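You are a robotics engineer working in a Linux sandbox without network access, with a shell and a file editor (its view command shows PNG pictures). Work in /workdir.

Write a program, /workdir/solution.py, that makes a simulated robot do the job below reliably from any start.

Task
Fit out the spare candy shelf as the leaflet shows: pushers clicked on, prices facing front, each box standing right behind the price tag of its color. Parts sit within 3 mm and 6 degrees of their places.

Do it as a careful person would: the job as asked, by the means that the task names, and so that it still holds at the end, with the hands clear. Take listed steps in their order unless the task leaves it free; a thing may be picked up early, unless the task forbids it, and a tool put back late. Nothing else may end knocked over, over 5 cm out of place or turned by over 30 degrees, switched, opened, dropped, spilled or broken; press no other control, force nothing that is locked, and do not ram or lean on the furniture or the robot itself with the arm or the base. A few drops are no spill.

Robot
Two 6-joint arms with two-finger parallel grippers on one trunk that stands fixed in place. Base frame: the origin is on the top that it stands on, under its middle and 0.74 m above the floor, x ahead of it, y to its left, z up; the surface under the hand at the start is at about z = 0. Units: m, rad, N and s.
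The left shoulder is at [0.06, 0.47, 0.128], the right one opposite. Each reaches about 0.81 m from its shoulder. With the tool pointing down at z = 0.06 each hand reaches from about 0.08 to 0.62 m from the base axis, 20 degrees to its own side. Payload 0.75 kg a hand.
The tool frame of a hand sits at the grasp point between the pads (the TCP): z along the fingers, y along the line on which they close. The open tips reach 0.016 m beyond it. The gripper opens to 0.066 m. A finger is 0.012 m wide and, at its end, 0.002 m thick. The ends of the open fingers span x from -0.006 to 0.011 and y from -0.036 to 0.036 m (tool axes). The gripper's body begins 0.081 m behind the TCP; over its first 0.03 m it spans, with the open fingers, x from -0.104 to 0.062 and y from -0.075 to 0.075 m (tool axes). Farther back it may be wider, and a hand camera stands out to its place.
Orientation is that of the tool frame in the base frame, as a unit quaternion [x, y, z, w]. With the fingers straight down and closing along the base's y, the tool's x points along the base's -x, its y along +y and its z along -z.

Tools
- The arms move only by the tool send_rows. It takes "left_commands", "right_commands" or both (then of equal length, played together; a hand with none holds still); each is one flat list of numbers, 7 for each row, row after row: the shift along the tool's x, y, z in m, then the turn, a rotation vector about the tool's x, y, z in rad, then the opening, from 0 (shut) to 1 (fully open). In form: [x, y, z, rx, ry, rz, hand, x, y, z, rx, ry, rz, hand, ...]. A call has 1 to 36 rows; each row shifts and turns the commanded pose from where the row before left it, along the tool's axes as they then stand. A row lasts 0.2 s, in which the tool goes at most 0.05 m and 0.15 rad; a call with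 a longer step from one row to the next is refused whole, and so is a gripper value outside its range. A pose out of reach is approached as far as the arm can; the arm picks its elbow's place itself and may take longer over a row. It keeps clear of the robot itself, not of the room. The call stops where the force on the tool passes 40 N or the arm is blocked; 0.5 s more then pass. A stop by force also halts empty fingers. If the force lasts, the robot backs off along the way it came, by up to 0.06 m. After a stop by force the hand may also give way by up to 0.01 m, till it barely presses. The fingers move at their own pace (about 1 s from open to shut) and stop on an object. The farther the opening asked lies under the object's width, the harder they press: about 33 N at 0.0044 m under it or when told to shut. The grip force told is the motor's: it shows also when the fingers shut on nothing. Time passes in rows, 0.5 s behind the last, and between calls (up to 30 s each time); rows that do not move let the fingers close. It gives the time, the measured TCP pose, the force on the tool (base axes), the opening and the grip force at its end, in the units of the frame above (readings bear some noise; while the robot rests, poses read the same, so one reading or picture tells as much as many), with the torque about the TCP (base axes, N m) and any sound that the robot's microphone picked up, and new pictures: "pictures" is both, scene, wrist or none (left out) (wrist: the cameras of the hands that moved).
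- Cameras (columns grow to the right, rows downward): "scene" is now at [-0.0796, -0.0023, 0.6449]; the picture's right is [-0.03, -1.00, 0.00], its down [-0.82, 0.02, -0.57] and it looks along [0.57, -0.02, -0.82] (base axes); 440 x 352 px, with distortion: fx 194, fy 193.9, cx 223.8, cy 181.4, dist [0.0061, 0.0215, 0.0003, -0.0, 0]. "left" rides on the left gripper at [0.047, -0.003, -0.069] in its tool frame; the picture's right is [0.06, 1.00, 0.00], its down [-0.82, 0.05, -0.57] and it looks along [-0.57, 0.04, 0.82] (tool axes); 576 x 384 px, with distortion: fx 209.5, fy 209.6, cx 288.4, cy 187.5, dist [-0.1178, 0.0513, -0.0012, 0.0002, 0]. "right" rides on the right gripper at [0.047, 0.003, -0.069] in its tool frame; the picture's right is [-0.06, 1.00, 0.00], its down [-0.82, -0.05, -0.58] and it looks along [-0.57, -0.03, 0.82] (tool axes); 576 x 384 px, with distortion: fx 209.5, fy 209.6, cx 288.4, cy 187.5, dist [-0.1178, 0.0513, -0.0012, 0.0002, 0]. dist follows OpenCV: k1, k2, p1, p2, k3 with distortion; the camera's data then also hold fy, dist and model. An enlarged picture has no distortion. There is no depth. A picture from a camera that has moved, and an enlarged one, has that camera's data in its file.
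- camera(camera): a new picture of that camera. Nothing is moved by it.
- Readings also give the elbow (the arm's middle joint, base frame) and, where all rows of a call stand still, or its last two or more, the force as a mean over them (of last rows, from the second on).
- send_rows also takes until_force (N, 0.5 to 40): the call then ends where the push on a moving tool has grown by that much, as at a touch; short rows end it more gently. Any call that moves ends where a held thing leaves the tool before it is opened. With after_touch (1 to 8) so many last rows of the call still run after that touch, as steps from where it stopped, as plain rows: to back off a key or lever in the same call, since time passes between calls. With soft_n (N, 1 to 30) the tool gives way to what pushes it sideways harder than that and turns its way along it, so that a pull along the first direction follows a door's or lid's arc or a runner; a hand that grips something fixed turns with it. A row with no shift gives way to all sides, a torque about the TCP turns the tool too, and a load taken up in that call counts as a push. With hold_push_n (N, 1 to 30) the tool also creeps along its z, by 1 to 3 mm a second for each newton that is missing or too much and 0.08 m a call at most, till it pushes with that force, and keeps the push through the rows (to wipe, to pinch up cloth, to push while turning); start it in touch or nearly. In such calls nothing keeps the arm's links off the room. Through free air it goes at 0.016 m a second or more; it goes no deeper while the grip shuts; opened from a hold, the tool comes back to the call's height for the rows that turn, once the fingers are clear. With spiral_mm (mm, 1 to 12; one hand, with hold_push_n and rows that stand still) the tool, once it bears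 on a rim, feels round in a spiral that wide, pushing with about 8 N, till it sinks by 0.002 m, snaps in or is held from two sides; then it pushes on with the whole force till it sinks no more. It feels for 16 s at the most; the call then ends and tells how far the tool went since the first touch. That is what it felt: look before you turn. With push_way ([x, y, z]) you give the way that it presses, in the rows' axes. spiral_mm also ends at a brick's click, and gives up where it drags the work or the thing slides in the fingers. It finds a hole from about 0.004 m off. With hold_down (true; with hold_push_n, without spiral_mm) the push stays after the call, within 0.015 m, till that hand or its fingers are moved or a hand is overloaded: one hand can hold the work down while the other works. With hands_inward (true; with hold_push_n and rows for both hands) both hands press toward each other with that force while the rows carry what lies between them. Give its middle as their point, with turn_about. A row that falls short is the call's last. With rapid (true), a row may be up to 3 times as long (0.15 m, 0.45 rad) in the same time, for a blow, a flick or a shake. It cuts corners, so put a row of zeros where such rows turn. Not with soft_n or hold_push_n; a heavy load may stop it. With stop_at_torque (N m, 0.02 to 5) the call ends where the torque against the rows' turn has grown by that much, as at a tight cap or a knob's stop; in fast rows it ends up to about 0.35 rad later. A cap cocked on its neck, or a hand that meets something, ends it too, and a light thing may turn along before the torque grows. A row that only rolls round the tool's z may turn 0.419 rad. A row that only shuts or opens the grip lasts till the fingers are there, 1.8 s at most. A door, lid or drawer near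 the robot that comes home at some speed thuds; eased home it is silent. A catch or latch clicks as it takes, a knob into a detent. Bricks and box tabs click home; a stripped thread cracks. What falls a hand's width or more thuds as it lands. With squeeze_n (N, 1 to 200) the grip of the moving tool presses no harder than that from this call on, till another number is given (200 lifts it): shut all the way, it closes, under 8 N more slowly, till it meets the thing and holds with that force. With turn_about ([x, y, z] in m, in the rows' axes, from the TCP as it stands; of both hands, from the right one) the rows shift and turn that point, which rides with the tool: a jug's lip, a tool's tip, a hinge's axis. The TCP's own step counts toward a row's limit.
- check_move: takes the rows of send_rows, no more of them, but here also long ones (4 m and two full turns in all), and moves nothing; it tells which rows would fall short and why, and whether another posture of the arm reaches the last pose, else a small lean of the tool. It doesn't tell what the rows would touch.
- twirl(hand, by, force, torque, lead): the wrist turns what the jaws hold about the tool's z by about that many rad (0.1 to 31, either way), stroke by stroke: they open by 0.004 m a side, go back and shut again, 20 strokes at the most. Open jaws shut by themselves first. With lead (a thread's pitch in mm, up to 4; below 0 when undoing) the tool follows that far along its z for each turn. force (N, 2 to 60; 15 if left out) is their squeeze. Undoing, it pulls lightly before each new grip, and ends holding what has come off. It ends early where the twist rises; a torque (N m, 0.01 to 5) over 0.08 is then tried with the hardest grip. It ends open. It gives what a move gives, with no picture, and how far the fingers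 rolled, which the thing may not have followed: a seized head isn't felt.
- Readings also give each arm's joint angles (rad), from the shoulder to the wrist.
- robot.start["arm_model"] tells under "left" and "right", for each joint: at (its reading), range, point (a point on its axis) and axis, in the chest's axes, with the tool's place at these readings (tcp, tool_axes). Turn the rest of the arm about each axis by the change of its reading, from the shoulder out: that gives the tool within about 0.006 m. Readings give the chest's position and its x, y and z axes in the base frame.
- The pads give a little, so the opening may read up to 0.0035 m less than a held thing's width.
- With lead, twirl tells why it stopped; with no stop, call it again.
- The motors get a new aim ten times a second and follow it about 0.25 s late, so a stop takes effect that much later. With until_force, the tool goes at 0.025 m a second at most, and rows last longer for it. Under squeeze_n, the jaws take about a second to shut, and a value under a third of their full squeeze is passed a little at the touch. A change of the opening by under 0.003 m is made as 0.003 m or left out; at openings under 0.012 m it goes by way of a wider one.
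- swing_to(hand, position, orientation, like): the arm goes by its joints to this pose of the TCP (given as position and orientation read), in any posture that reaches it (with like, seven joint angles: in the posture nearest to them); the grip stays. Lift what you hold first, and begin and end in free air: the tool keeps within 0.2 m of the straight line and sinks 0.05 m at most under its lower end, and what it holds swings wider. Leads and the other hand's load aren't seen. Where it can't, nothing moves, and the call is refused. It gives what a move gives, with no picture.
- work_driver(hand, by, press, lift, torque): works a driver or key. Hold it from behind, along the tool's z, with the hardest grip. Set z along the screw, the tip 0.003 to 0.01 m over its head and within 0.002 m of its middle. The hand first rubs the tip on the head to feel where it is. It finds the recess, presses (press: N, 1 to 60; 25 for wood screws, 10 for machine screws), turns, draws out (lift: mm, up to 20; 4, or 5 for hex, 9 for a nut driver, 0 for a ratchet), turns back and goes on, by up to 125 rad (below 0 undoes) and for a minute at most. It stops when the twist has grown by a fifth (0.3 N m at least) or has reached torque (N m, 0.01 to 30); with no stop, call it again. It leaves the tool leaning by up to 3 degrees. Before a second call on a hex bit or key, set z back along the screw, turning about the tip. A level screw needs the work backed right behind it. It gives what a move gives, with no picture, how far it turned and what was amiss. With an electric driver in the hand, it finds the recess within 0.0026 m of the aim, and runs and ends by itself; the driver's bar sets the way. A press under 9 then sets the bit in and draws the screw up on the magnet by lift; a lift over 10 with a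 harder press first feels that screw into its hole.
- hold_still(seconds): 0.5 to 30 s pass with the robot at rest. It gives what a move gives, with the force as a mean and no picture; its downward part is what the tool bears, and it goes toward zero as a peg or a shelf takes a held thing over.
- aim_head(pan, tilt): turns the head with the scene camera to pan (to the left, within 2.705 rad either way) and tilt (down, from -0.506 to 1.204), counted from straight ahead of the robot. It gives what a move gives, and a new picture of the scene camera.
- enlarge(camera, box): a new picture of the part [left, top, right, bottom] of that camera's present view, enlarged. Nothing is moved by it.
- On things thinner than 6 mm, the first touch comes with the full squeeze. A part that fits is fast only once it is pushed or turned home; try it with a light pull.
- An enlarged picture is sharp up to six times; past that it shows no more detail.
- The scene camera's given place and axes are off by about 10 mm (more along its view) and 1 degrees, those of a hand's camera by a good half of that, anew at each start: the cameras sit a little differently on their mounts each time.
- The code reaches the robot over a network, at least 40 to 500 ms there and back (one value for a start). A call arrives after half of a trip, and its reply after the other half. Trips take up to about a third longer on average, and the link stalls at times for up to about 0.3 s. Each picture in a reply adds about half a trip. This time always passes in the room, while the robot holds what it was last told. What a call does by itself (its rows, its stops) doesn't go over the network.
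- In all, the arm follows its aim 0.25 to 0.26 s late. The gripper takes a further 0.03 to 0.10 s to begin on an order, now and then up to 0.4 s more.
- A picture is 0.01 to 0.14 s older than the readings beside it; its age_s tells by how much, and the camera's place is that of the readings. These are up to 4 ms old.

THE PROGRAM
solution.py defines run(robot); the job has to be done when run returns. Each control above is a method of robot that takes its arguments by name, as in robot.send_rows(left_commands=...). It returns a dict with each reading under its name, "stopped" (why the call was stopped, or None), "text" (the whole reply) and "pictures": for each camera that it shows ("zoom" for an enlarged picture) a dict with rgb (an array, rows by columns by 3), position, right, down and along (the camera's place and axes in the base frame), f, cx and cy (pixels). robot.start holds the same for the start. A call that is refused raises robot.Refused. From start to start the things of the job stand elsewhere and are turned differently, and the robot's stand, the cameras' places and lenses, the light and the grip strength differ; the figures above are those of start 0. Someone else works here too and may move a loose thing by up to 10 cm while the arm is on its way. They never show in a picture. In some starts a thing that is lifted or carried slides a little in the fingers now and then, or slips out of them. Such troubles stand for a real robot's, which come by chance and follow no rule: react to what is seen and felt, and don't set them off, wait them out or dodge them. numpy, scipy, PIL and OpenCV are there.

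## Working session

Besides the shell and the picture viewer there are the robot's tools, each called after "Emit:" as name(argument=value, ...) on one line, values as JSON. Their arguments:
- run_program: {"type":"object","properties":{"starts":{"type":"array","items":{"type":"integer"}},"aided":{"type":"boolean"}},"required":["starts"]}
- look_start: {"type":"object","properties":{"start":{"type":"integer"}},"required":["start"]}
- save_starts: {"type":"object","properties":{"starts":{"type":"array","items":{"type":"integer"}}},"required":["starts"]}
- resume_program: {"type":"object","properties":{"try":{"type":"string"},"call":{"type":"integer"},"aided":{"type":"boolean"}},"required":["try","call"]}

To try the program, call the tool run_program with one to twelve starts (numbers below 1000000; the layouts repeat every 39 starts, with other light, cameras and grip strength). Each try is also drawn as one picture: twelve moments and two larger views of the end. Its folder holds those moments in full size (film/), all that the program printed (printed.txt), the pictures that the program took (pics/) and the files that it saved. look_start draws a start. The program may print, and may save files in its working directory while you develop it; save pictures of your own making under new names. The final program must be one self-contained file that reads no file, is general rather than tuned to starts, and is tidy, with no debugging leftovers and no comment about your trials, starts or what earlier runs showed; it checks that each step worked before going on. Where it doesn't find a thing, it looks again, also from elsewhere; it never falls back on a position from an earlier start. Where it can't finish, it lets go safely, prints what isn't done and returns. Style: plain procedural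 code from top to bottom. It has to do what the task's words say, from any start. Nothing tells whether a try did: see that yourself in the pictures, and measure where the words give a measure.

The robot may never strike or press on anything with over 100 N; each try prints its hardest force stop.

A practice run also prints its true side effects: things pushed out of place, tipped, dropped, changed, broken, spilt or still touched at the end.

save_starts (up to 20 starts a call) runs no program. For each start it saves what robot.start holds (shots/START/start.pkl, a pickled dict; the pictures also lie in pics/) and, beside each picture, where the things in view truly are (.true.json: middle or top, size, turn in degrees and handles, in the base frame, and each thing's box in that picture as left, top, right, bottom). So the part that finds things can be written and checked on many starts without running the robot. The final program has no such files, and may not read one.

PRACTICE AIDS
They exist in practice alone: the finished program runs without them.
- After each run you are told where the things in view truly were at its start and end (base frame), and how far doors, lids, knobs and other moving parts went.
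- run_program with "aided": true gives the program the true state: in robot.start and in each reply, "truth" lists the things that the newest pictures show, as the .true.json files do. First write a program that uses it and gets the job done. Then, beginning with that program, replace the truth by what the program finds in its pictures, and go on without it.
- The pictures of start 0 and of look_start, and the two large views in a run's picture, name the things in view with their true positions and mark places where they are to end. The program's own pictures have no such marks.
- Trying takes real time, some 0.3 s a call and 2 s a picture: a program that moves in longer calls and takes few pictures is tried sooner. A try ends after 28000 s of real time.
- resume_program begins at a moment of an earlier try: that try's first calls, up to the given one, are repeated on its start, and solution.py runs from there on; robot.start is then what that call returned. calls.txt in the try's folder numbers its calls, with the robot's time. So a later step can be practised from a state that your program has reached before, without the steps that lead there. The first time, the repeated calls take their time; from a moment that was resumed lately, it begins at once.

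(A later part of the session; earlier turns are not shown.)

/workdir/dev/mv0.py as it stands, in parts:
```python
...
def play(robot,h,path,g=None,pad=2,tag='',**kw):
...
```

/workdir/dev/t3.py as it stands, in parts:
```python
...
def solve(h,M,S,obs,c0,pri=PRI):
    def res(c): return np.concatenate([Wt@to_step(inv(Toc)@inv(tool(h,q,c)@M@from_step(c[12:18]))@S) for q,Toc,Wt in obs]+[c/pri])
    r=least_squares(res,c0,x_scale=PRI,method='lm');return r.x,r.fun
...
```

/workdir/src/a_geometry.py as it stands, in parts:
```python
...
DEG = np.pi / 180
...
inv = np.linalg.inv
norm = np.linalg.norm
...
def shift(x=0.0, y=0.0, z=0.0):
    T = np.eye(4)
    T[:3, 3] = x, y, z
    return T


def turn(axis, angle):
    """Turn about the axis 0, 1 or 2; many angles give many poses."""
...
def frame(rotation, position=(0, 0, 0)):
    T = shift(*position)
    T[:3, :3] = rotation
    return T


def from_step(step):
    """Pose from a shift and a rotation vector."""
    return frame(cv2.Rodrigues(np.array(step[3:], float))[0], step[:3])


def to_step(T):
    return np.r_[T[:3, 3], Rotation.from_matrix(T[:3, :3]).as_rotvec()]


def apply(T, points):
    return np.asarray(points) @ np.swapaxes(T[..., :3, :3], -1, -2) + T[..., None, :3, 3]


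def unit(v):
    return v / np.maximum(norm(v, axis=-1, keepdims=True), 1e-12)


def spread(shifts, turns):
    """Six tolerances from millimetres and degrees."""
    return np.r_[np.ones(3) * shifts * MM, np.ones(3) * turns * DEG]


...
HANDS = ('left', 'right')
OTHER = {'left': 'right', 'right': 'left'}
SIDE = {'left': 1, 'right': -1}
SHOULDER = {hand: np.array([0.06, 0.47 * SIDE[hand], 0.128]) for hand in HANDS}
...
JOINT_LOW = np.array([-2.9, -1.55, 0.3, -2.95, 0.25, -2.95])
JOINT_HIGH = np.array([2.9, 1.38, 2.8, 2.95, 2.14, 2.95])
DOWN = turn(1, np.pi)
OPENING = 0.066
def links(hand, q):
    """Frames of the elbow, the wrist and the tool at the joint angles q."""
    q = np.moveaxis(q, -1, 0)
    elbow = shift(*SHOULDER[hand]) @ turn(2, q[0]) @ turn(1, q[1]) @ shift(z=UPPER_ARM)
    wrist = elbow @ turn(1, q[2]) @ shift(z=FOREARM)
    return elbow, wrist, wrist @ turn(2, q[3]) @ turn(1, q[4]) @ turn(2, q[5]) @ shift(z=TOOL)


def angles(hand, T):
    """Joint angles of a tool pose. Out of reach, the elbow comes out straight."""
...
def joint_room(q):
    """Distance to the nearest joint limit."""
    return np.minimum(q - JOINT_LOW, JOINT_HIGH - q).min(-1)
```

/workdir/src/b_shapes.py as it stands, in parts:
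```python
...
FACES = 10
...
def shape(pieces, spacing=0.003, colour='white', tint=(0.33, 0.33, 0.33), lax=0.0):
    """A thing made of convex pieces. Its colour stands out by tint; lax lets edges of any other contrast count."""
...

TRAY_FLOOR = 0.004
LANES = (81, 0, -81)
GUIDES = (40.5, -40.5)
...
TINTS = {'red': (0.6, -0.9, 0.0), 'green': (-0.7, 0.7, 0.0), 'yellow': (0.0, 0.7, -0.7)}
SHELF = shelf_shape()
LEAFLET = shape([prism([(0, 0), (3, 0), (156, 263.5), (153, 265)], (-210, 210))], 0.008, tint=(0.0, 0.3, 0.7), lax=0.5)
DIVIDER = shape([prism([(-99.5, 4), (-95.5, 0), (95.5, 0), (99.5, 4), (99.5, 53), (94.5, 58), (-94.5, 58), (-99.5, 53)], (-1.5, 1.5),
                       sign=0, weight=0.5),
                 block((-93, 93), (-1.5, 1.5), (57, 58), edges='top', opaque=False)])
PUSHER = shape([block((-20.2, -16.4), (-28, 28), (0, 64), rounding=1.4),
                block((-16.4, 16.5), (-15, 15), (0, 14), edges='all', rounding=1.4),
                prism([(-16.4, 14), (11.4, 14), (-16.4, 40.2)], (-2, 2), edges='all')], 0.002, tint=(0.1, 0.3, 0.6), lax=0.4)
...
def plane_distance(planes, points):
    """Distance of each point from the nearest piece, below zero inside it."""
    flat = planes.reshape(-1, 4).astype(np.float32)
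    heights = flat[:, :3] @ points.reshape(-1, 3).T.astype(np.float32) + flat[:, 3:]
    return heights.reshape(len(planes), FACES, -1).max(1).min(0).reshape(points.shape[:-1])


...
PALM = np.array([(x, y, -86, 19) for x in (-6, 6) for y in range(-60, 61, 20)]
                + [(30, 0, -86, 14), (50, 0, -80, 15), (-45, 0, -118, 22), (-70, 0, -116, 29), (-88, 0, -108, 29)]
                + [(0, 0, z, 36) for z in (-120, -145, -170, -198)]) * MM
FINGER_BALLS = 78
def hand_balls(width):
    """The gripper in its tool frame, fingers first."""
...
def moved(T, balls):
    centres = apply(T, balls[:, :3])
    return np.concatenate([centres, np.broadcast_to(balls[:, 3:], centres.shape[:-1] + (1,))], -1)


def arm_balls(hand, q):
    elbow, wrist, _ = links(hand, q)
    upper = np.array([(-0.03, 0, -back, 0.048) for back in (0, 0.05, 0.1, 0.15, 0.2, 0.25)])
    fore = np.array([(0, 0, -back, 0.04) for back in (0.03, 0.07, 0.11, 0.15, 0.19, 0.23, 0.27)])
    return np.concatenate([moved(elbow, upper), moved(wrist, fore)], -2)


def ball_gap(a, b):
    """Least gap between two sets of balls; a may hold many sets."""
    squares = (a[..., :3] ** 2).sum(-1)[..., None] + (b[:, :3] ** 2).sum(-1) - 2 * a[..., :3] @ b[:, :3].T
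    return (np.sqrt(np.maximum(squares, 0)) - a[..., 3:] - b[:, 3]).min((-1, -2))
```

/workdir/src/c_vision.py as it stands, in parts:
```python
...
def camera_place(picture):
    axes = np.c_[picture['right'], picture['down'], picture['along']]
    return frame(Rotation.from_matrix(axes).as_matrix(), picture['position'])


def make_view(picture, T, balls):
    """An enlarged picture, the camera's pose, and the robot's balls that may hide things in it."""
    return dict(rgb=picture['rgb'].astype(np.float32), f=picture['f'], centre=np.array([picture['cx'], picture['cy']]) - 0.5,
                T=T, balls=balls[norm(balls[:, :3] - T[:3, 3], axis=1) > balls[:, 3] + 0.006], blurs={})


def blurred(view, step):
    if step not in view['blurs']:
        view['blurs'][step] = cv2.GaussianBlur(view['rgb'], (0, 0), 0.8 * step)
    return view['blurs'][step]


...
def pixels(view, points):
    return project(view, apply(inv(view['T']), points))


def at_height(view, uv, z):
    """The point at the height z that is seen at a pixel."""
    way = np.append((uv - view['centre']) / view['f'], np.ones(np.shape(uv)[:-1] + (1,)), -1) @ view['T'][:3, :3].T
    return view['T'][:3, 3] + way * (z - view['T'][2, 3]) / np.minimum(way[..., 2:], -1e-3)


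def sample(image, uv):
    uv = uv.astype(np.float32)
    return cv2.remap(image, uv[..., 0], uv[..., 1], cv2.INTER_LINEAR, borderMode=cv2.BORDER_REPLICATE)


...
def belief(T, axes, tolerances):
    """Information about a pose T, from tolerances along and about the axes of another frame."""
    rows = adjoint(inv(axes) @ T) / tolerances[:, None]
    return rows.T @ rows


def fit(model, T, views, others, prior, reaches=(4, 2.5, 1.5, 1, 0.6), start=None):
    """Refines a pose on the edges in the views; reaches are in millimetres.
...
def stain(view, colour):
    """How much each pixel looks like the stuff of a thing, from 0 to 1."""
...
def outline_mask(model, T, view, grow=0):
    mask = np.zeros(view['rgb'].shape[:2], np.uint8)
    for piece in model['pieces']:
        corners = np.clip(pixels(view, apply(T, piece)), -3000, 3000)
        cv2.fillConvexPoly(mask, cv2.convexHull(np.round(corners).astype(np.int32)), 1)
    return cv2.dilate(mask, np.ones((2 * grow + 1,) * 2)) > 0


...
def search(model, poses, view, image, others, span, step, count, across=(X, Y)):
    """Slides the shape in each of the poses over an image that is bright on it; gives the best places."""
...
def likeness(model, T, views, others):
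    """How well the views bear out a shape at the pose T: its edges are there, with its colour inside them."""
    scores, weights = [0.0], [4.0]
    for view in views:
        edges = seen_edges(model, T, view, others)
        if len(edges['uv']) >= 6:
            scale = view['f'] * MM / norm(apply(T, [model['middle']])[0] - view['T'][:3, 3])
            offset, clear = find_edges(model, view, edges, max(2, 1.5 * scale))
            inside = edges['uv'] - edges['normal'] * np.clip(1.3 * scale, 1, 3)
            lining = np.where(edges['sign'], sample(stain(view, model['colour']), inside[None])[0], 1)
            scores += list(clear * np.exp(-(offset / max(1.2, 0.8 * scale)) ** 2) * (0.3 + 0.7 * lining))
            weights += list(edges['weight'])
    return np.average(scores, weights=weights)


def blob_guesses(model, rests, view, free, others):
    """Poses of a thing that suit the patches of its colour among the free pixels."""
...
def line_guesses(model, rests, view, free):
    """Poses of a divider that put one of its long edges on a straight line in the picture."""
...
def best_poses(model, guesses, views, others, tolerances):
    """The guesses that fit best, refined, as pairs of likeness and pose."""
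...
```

```bash
cd /workdir && cat > src/d_motion.py <<'E'


# ---------------------------------------------------------------- driving the arms

PLAY = np.array([6, 11, 11, 9, 4, 6]) * 0.001
JERK = np.array([0.4, 0.8, 2.5, 0.7, 0.7, 0.7]) * 0.001
STIFFNESS = np.array([50, 240, 200, 33, 100, 10])
PARKED = np.array([0, -0.75, 2.2, 0, 1.6, 0])
MAST = np.array([(0, 0, z, 0.065) for z in np.arange(0, 0.7, 0.05)])
FEET = np.array([(*SHOULDER[hand][:2], z, radius) for hand in HANDS for z, radius in ((-0.02, 0.11), (0.07, 0.075))])
SUBSETS = np.array(list(itertools.product((False, True), repeat=6)))


def jacobian(hand, q, point=np.eye(4)):
    """How a frame that rides on the tool moves along and about its own axes, for each joint."""
    T = links(hand, q + np.r_[np.zeros((1, 6)), np.eye(6) * 1e-5])[2] @ point
    D = inv(T[0]) @ T[1:]
    return np.c_[D[:, :3, 3], D[:, 2, 1], D[:, 0, 2], D[:, 1, 0]].T / 1e-5


def note_readings(arm, reply):
    """Merges the arm's pose and joint readings into one set of joint angles."""
    hand, mirror = arm['hand'], -SIDE[arm['hand']]
    q = angles(hand, frame(Rotation.from_quat(reply[hand + '_orientation']).as_matrix(), reply[hand + '_position']))
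    read = np.array(reply[hand + '_joint angles'])[[0, 1, 3, 4, 5, 6]] * [mirror, 1, 1, mirror, 1, mirror] + JOINT_ZERO
    rows = jacobian(hand, q) * 0.0008 / spread(0.07, 0.07)[:, None]
    arm['q'] = q + np.linalg.solve(rows.T @ rows + np.eye(6), (read - q + np.pi) % (2 * np.pi) - np.pi)
    arm['width'] = reply[hand + '_grip_width']


def new_arm(hand, start):
    """'errors' holds how far the arm's foot, its six joints and its camera lie from their readings."""
    arm = dict(hand=hand, errors=np.zeros(18), play=PLAY.copy(), lead=np.zeros(6), opening=OPENING, part=None)
    note_readings(arm, start)
    arm['aim'] = arm['q']
    arm['mount'] = inv(links(hand, arm['q'])[2]) @ camera_place(start['pictures'][hand])
    return arm


def tool_pose(arm, q=None):
    q = arm['q'] if q is None else q
    return from_step(arm['errors'][:6]) @ links(arm['hand'], q + arm['errors'][6:12])[2]


def joints_for(arm, T):
    return angles(arm['hand'], inv(from_step(arm['errors'][:6])) @ T) - arm['errors'][6:12]


def camera_mount(arm):
    return arm['mount'] @ from_step(arm['errors'][12:])


def part_pose(world, part):
    holders = [arm for arm in world['arms'].values() if arm['part'] is part]
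    return tool_pose(holders[0]) @ holders[0]['grip'] if holders else part['pose']


def row_lengths(hand, path):
    """The steps of a path of joint angles, in rows of an easy speed."""
    T = links(hand, path)[2]
    steps = inv(T[:-1]) @ T[1:]
    return np.maximum(norm(steps[:, :3, 3], axis=1) / 0.036, Rotation.from_matrix(steps[:, :3, :3]).magnitude() / 0.12)


def between(path, places):
    return np.stack([np.interp(places, np.arange(len(path)), joint) for joint in np.transpose(path)], -1)


def command(world, arm, aims, **options):
    """Sends the rows that take the arm's aim through these joint angles."""
    hand = arm['hand']
    aims = np.r_[[arm['aim']], aims]
    pieces = np.ceil(row_lengths(hand, aims) / 1.15 + 1e-6).astype(int)
    T = links(hand, between(aims, np.r_[0, np.cumsum(np.repeat(1 / pieces, pieces))]))[2]
    rows = np.array([[*to_step(step), arm['opening'] / OPENING] for step in inv(T[:-1]) @ T[1:]])
    for first in range(0, len(rows), 36):
        reply = world['robot'].send_rows(**{hand + '_commands': rows[first:first + 36].ravel().tolist()}, **options)
        for each in world['arms'].values():
            note_readings(each, reply)
        if reply['stopped'] or any('reach' in key for key in reply):
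            arm['aim'], arm['lead'] = arm['q'], np.zeros(6)
            raise RuntimeError(f"the {hand} arm was stopped: {reply['stopped'] or 'out of reach'}")
    arm['aim'] = aims[-1]
    return reply


def drive(world, arm, path, pace=1.0, touching=False):
    """Leads the joints along a path, each ahead of it by its play. In touch, the aim stays where the path ends."""
    fine = between(path, np.linspace(0, len(path) - 1, 121))
    run = np.r_[0, np.cumsum(row_lengths(arm['hand'], fine) + 1e-9)]
    count = int(np.ceil(run[-1] / pace))
    knots = np.r_[0, 0.35, 1:count, count - 0.35, count] / count if count > 1 else np.array([0, 1.0])
    path = between(fine, np.interp(knots * run[-1], run, np.arange(121)))
    before, leads = arm['lead'], [arm['lead']]
    for step in np.diff(path, axis=0):
        leads.append(np.where(abs(step) > 1e-5, np.sign(step) * arm['play'], leads[-1]))
    reply = command(world, arm, np.r_[path + [leads[1], *leads[1:]], [path[-1] + leads[-1]] * 2])
    arm['lead'] = leads[-1]
    if not touching:
        way, short = np.sign(leads[-1]), (path[-1] - arm['q']) * np.sign(leads[-1])
        wanted = abs(path[-1] - path[0])
        if wanted.max() < 0.03:
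            turned = (way * before < 0) & (wanted > 1e-5)
            arm['play'] = np.clip(arm['play'] + 0.3 * turned * np.clip(short, -0.005, 0.005), 0.3 * PLAY, 2 * PLAY)
        arm['lead'] = way * (arm['play'] - 0.001 * ((wanted > 0.0007) & (short > 0.7 * wanted)))
        arm['aim'] = arm['q'] + arm['lead']
    return reply


def straight(arm, start, goal):
    """Joint angles along a straight line between two tool poses."""
    step = to_step(inv(start) @ goal)
    return joints_for(arm, np.array([start @ from_step(step * share) for share in np.linspace(0, 1, 13)]))


def slide(world, arm, goal, pace=0.5):
    path = straight(arm, tool_pose(arm), goal)
    if joint_room(path).min() < -0.1 or abs(np.diff(path, axis=0)).max() > 0.5:
        raise RuntimeError(f"the {arm['hand']} arm can't reach along its way")
    drive(world, arm, path, pace)


def fine_step(arm, q, point, goal, tolerances):
    """The joint step that brings a frame on the tool closest to a goal. Joints whose jerks would outweigh their use rest."""
    miss = to_step(inv(tool_pose(arm, q) @ point) @ goal) / tolerances
    rows = jacobian(arm['hand'], q + arm['errors'][6:12], point) / tolerances[:, None]
    used = rows * SUBSETS[:, None]
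    normal = np.swapaxes(used, 1, 2) @ used + np.eye(6) / 0.05 ** 2
    steps = np.linalg.solve(normal, (miss @ used)[..., None])[..., 0]
    doubt = SUBSETS * np.hypot(JERK, 0.001 * (steps * arm['lead'] < 0)) * norm(rows, axis=0)
    return steps[(((miss - steps @ rows.T) ** 2).sum(1) + 0.5 * (doubt ** 2).sum(1)).argmin()], norm(miss)


def settle(world, arm, point, goal, tolerances):
    """Brings a frame on the tool to a goal, within tolerances along and about the goal's axes."""
    for _ in range(8):
        step, miss = fine_step(arm, arm['q'], point, goal, tolerances)
        if miss < 1 or not step.any():
            return
        drive(world, arm, [arm['q'], arm['q'] + step], 0.3)


def set_grip(world, arm, opening, **options):
    arm['opening'] = opening
    command(world, arm, [arm['aim']] * 2, **options)


def relax(world, arm):
    """Takes the aim back to where the arm is, so that it pushes no more."""
    arm['lead'] = np.zeros(6)
    command(world, arm, [arm['q']] * 2)


# ---------------------------------------------------------------- keeping clear

def placed(model, T):
    return model['planes'] @ inv(T)


def obstacles(world, *ignored):
    """The faces of all known things."""
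    things = [(SHELF, world['shelf']), (LEAFLET, world['leaflet'])]
    things += [(part['model'], part_pose(world, part)) for part in world['parts'] if not any(part is other for other in ignored)]
    return np.concatenate([np.zeros((0, FACES, 4))] + [placed(model, T) for model, T in things if T is not None])


def robot_balls(arm, q=None, width=None):
    q = arm['q'] if q is None else q
    links_balls = moved(from_step(arm['errors'][:6]), arm_balls(arm['hand'], q + arm['errors'][6:12]))
    return np.concatenate([moved(tool_pose(arm, q), hand_balls(arm['width'] if width is None else width)), links_balls], -2)


def gap_to(planes, balls, floor=0.0):
    """Least gap between each set of balls and the table or the things with these faces."""
    near = np.concatenate([plane_distance(planes, balls[i:i + 60, :, :3]) for i in range(0, len(balls), 60)])
    return (np.minimum(near, balls[..., 2] - floor) - balls[..., 3]).min(1)


def gap_to_robot(world, arm, balls, with_other=True):
    other = robot_balls(world['arms'][OTHER[arm['hand']]]) if with_other else MAST
    hand = balls[:, :FINGER_BALLS + len(PALM)]
    return np.minimum(ball_gap(balls[:, ::2], np.r_[MAST, other[::2]]), ball_gap(hand[:, ::2], FEET))


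def clearance(world, arm, path, with_other=True):
    """How far the arm, with what it holds, stays from everything else at each of these joint angles."""
    balls = robot_balls(arm, path)
    if arm['part']:
        points = arm['part']['model']['points'][::4]
        balls = np.concatenate([balls, moved(tool_pose(arm, path) @ arm['grip'], np.c_[points, 0 * points[:, 0]])], 1)
    return np.minimum(gap_to(obstacles(world, arm['part']), balls, RIM), gap_to_robot(world, arm, balls, with_other))


def route(world, arm, goal):
    """A path of joint angles to the goal that keeps clear, by way of one higher place if need be."""
    start = arm['q']
    ends = tool_pose(arm, np.array([start, goal]))[:, :3, 3]
    ends_gap = clearance(world, arm, np.array([start, goal]))
    chance = np.random.default_rng(0)
    middles = start + (goal - start) * chance.uniform(0.05, 0.95, (150, 1))
    middles += chance.normal(0, [0.3, 0.25, 0.3, 0.4, 0.3, 0.3], (150, 6)) * chance.uniform(0.2, 1.5, (150, 1))
    middles = np.r_[[(start + goal) / 2], np.clip(middles - [0, 0.15, 0, 0, 0, 0], JOINT_LOW + 0.05, JOINT_HIGH - 0.05)]
    for middle in sorted(middles, key=lambda q: norm(q - start) + norm(goal - q)):
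        for count in (11, 61):
            path = between([start, middle, goal], np.linspace(0, 2, count))
            away = norm(tool_pose(arm, path)[:, None, :3, 3] - ends, axis=2)
            if (clearance(world, arm, path) < np.minimum((ends_gap + 0.1 * away).min(1) - 0.003, 0.025)).any():
                break
        else:
            return [start, middle, goal]
    return None


def travel(world, arm, goal):
    """Moves through free air to the joint angles goal; the other arm makes room if it is in the way."""
    other = world['arms'][OTHER[arm['hand']]]
    blocked = not other['part'] and ball_gap(robot_balls(arm, goal), robot_balls(other)) < 0.03
    path = None if blocked else route(world, arm, goal)
    if path is None and not other['part'] and norm(other['q'] - PARKED) > 0.2:
        way_out = route(world, other, PARKED)
        if way_out:
            drive(world, other, way_out)
        path = route(world, arm, goal)
    if path is None:
        raise RuntimeError(f"no free way for the {arm['hand']} arm")
    drive(world, arm, path, 0.7 if arm['part'] else 1.0)


def park(world):
    for arm in world['arms'].values():
        if not arm['part'] and norm(arm['q'] - PARKED) > 0.2:
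            travel(world, arm, PARKED)
E
python3 - <<'E'
s=open('/workdir/src/a_geometry.py').read()
s=s.replace("DOWN = turn(1, np.pi)","JOINT_ZERO = np.array([0, 0.1957, -0.1957, 0, -0.0005, 0])\nDOWN = turn(1, np.pi)")
open('/workdir/src/a_geometry.py','w').write(s)
s=open('/workdir/src/b_shapes.py').read()
s=s.replace("TRAY_FLOOR = 0.004\n","TRAY_FLOOR, RIM = 0.004, 0.018\n")
s=s.replace("""    centres = apply(T, balls[:, :3])
    return np.concatenate([centres, np.broadcast_to(balls[:, 3:], centres.shape[:-1] + (1,))], -1)""","""    centres = apply(T, balls[..., :3])
    return np.concatenate([centres, np.broadcast_to(balls[..., 3:], centres.shape[:-1] + (1,))], -1)""")
open('/workdir/src/b_shapes.py','w').write(s)
s=open('/workdir/src/c_vision.py').read()
s=s.replace("scores, weights = [0.0], [4.0]","scores, weights = [0.0], [8.0]")
open('/workdir/src/c_vision.py','w').write(s)
E
cat > src/e_find.py <<'E'


# ---------------------------------------------------------------- looking

HEAD_TILT = 0.95
CLEAR_RAY = unit(np.array([0, -0.37, 1]))
GROUNDED = spread([15, 15, 1], [0.7, 0.7, 10])


def camera_pose(world, camera):
    return world['scene'] if camera == 'scene' else tool_pose(world['arms'][camera]) @ camera_mount(world['arms'][camera])


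def all_balls(world):
    return np.concatenate([robot_balls(arm) for arm in world['arms'].values()])


def enlarged(world, camera, box):
    picture = world['robot'].enlarge(camera=camera, box=[float(edge) for edge in box])['pictures']['zoom']
    return make_view(picture, camera_pose(world, camera), all_balls(world))


def look(world, camera, points, margin=0.012):
    """An enlarged view of the room round these points."""
    lens = world['robot'].start['pictures'][camera]
    size = np.array(lens['rgb'].shape[1::-1])
    local = apply(inv(camera_pose(world, camera)), points)
    local[:, 2] = np.maximum(local[:, 2], 0.03)
    flat = np.clip(local[:, :2] / local[:, 2:], -1.3, 1.3)
    square = (flat ** 2).sum(1, keepdims=True)
    uv = flat * (1 + lens['dist'][0] * square + lens['dist'][1] * square ** 2) * lens['f'] + [lens['cx'], lens['cy']]
    rim = margin * lens['f'] / np.median(local[:, 2])
    low, high = np.clip(uv.min(0) - rim, 0, size), np.clip(uv.max(0) + rim, 0, size)
    half = size / 2 * np.clip(((high - low) / size).max(), 1 / 6, 0.85)
    middle = np.clip((low + high) / 2, half, size - half)
    return enlarged(world, camera, [*(middle - half), *(middle + half)])


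def table_view(world):
    """The whole table from the head, joined from enlarged pictures."""
    lens = world['robot'].start['pictures']['scene']
    width, height = lens['rgb'].shape[1::-1]
    corner = np.array([0.03 * width, 0.15 * height])
    picture = dict(rgb=np.zeros((int(1.9 * height), int(2.8 * width), 3), np.float32), f=3 * lens['f'],
                   cx=3 * (lens['cx'] - corner[0]), cy=3 * (lens['cy'] - corner[1]))
    view = make_view(picture, world['scene'], all_balls(world))
    for place in itertools.product(range(3), range(2)):
        low = corner + np.array(place) * [width, height] * 0.305
        tile = enlarged(world, 'scene', [*low, *(low + np.array([width, height]) / 3)])
        scale = view['f'] / tile['f']
        cv2.warpAffine(tile['rgb'][3:-3, 3:-3], np.c_[np.eye(2) * scale, view['centre'] - scale * (tile['centre'] - 3)],
                       view['rgb'].shape[1::-1], view['rgb'], cv2.INTER_LINEAR, cv2.BORDER_TRANSPARENT)
    return view


def within_reach(view):
    """The pixels that show the table where the arms can work."""
    height, width = view['rgb'].shape[:2]
    ground = at_height(view, np.mgrid[:width, :height].T.astype(float), 0.03)
    return (ground[..., 0] > 0.02) & (ground[..., 0] < 0.64) & (abs(ground[..., 1]) < 0.62)


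def level(T):
    return shift(*T[:2, 3]) @ turn(2, np.arctan2(T[1, 0], T[0, 0]))


def find_shelf(world, view, tolerances):
    """The shelf's pose as the head sees it, or None."""
    patch = cv2.morphologyEx(((stain(view, 'grey') > 0.5) & within_reach(view)).astype(np.uint8), cv2.MORPH_CLOSE, np.ones((9, 9)))
    depth = cv2.distanceTransform(np.pad(patch, 1), cv2.DIST_L2, 3)[1:-1, 1:-1]
    others = obstacles(world)[len(SHELF['planes']):]
    for _ in range(5):
        row, column = np.unravel_index(depth.argmax(), depth.shape)
        cv2.circle(depth, (int(column), int(row)), 45, 0, -1)
        spot = at_height(view, np.array([column, row], float), 0.01)
        poses = shift(*spot[:2]) @ turn(2, np.arange(-60, 61, 3) * DEG)
        guesses = search(SHELF, poses, view, np.log(blurred(view, 1)[..., 0] + 20), others, 0.06, 0.004, 4)
        fits = [fit(SHELF, T, [view], others, belief(T, T, tolerances), (8, 6, 4, 3, 2, 1.5)) for T in guesses]
        T, share, _ = max(fits, key=lambda result: result[1], default=(None, 0, None))
        if share > 0.4:
            close = look(world, 'scene', apply(T, SHELF['corners']))
            T, share, _ = fit(SHELF, T, [close], others, belief(T, T, tolerances))
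            if share > 0.5:
                return T
    return None


def find_leaflet(world, view):
    others = obstacles(world)
    guesses = []
    for x, y in itertools.product((0.4, 0.5, 0.6), np.arange(-0.4, 0.41, 0.1)):
        poses = shift(x, y) @ turn(2, np.arange(-30, 31, 3) * DEG)
        guesses += search(LEAFLET, poses, view, stain(view, 'white'), others, 0.055, 0.005, 1)
    fits = [fit(LEAFLET, T, [view], others, belief(T, T, spread([30, 30, 1], [0.2, 0.5, 6])), (12, 8, 5, 3, 2))[0] for T in guesses]
    return max(fits, key=lambda T: likeness(LEAFLET, T, [view], others))


def read_leaflet(world):
    """The colours from left to right in the leaflet's picture of the finished shelf from above, or None."""
    panel = np.array([[(0.58 * z, y, z) for y in np.arange(-0.04, -0.205, -0.001)] for z in np.arange(0.005, 0.08, 0.001)])
    panel = apply(world['leaflet'], panel.reshape(-1, 3))
    view = look(world, 'scene', panel)
    uv = pixels(view, panel).reshape(75, -1, 2)
    amounts = {colour: (sample(stain(view, colour), uv) > 0.6).sum(0) for colour in TINTS}
    if min(amount.sum() for amount in amounts.values()) < 60:
        return None
    return sorted(amounts, key=lambda colour: np.convolve(amounts[colour], np.ones(20), 'same').argmax())


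def find_part(world, part, views, rests):
    """Looks for a loose part wherever the views show something that no known thing explains."""
    model, others = part['model'], obstacles(world, part)
    guesses = []
    for view in views:
        free = within_reach(view) & ~outline_mask(LEAFLET, world['leaflet'], view, 2) & ~outline_mask(SHELF, world['shelf'], view, 2)
        for other in world['parts']:
            if other is not part and other['pose'] is not None:
                free &= ~outline_mask(other['model'], part_pose(world, other), view, 2)
        guesses += line_guesses(model, rests, view, free) if model is DIVIDER else blob_guesses(model, rests, view, free, others)
    for score, T in best_poses(model, guesses, views, others, GROUNDED):
        if score > 0.45 and plane_distance(others, apply(T, model['points'])).min() > -0.003:
            return T
    return None


def survey(world, view):
    """Follows the loose parts that are still about where they were, and seeks the rest."""
    loose = [part for part in world['parts'] if not part['done'] and not any(arm['part'] is part for arm in world['arms'].values())]
    for part in loose:
        if part['pose'] is not None:
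            found = best_poses(part['model'], [part['pose']], [view], obstacles(world, part), GROUNDED)
            part['pose'] = found[0][1] if found and found[0][0] > 0.45 else None
    for part in sorted(loose, key=lambda part: -norm(part['model']['middle'])):
        if part['pose'] is None:
            part['pose'] = find_part(world, part, [view], part['model']['rests'][:2 if part['model'] is PUSHER else 1])


# ---------------------------------------------------------------- learning where the hands truly are

ERROR_SIZES = np.r_[spread([20, 20, 4], [0.3, 0.3, 1.5]), np.array([0.7, 0.4, 0.4, 2.5, 1.5, 2.5]) * DEG, spread([3, 3, 8], 0.5)]
SHELF_SIGHTS = [(0, 15, 0, 0.3), (-25, 30, -80, 0.27), (-20, 45, -150, 0.25), (0, 45, -40, 0.32), (25, 25, 60, 0.24),
                (-30, 35, 130, 0.26), (-50, 30, 30, 0.24), (0, 10, 0, 0.22)]


def sighting(arm, target, bearing, lean, roll, distance):
    """Joint angles at which the hand's camera sees the target past the fingers. Angles are in degrees."""
    way = target - SHOULDER[arm['hand']]
    mirror = SIDE[arm['hand']] * DEG
    R = turn(2, np.arctan2(way[1], way[0]) + bearing * mirror) @ turn(1, -lean * DEG) @ DOWN @ turn(2, roll * mirror)
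    return joints_for(arm, shift(*target) @ R @ shift(*-apply(arm['mount'], [CLEAR_RAY * distance])[0]))


def calibrate(world, arm):
    """Looks at the shelf from several sides and fits the arm's errors to where it shows. True if that worked."""
    shelf, others = world['shelf'], obstacles(world)[len(SHELF['planes']):]
    sights = []

    def misfit(errors):
        trial = dict(arm, errors=errors)
        return np.concatenate([weight @ to_step(inv(tool_pose(trial, q) @ camera_mount(trial) @ seen) @ shelf)
                               for q, seen, weight in sights] + [errors / ERROR_SIZES])

    for sight in SHELF_SIGHTS:
        q = sighting(arm, shelf[:3, 3], *sight)
        if joint_room(q) < 0 or clearance(world, arm, q[None], False)[0] < 0.03:
            continue
        travel(world, arm, q)
        view = enlarged(world, arm['hand'], [110, 0, 466, 200] if sights else [60, 0, 516, 280])
        guesses = search(SHELF, shelf @ turn(2, np.arange(-8, 9, 2) * DEG), view, np.log(blurred(view, 1)[..., 0] + 20), others,
                         0.03 if sights else 0.06, 0.004, 3)
        guesses += [T @ shift(x) for T in guesses[:1] for x in (-0.008, 0.008)]
        fits = [fit(SHELF, T, [view], others, belief(T, T, spread(20, 5)), (10, 8, 6, 4, 3, 2)) for T in guesses or [shelf]]
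        T = max(fits, key=lambda result: result[1])[0]
        T, share, information = fit(SHELF, T, [view], others, belief(T, T, spread(20, 5)), (2, 1.5, 1, 0.6))
        if share > 0.5:
            weight = np.linalg.cholesky(inv(inv(information) + np.diag(spread(0.1, 0.04) ** 2))).T
            sights.append((arm['q'], inv(view['T']) @ T, weight))
            arm['errors'] = least_squares(misfit, arm['errors'], x_scale=ERROR_SIZES, method='lm').x
    travel(world, arm, PARKED)
    return len(sights) >= 4 and np.sqrt(np.mean(misfit(arm['errors']) ** 2)) < 2.5
E
```

```text
(no output)
```

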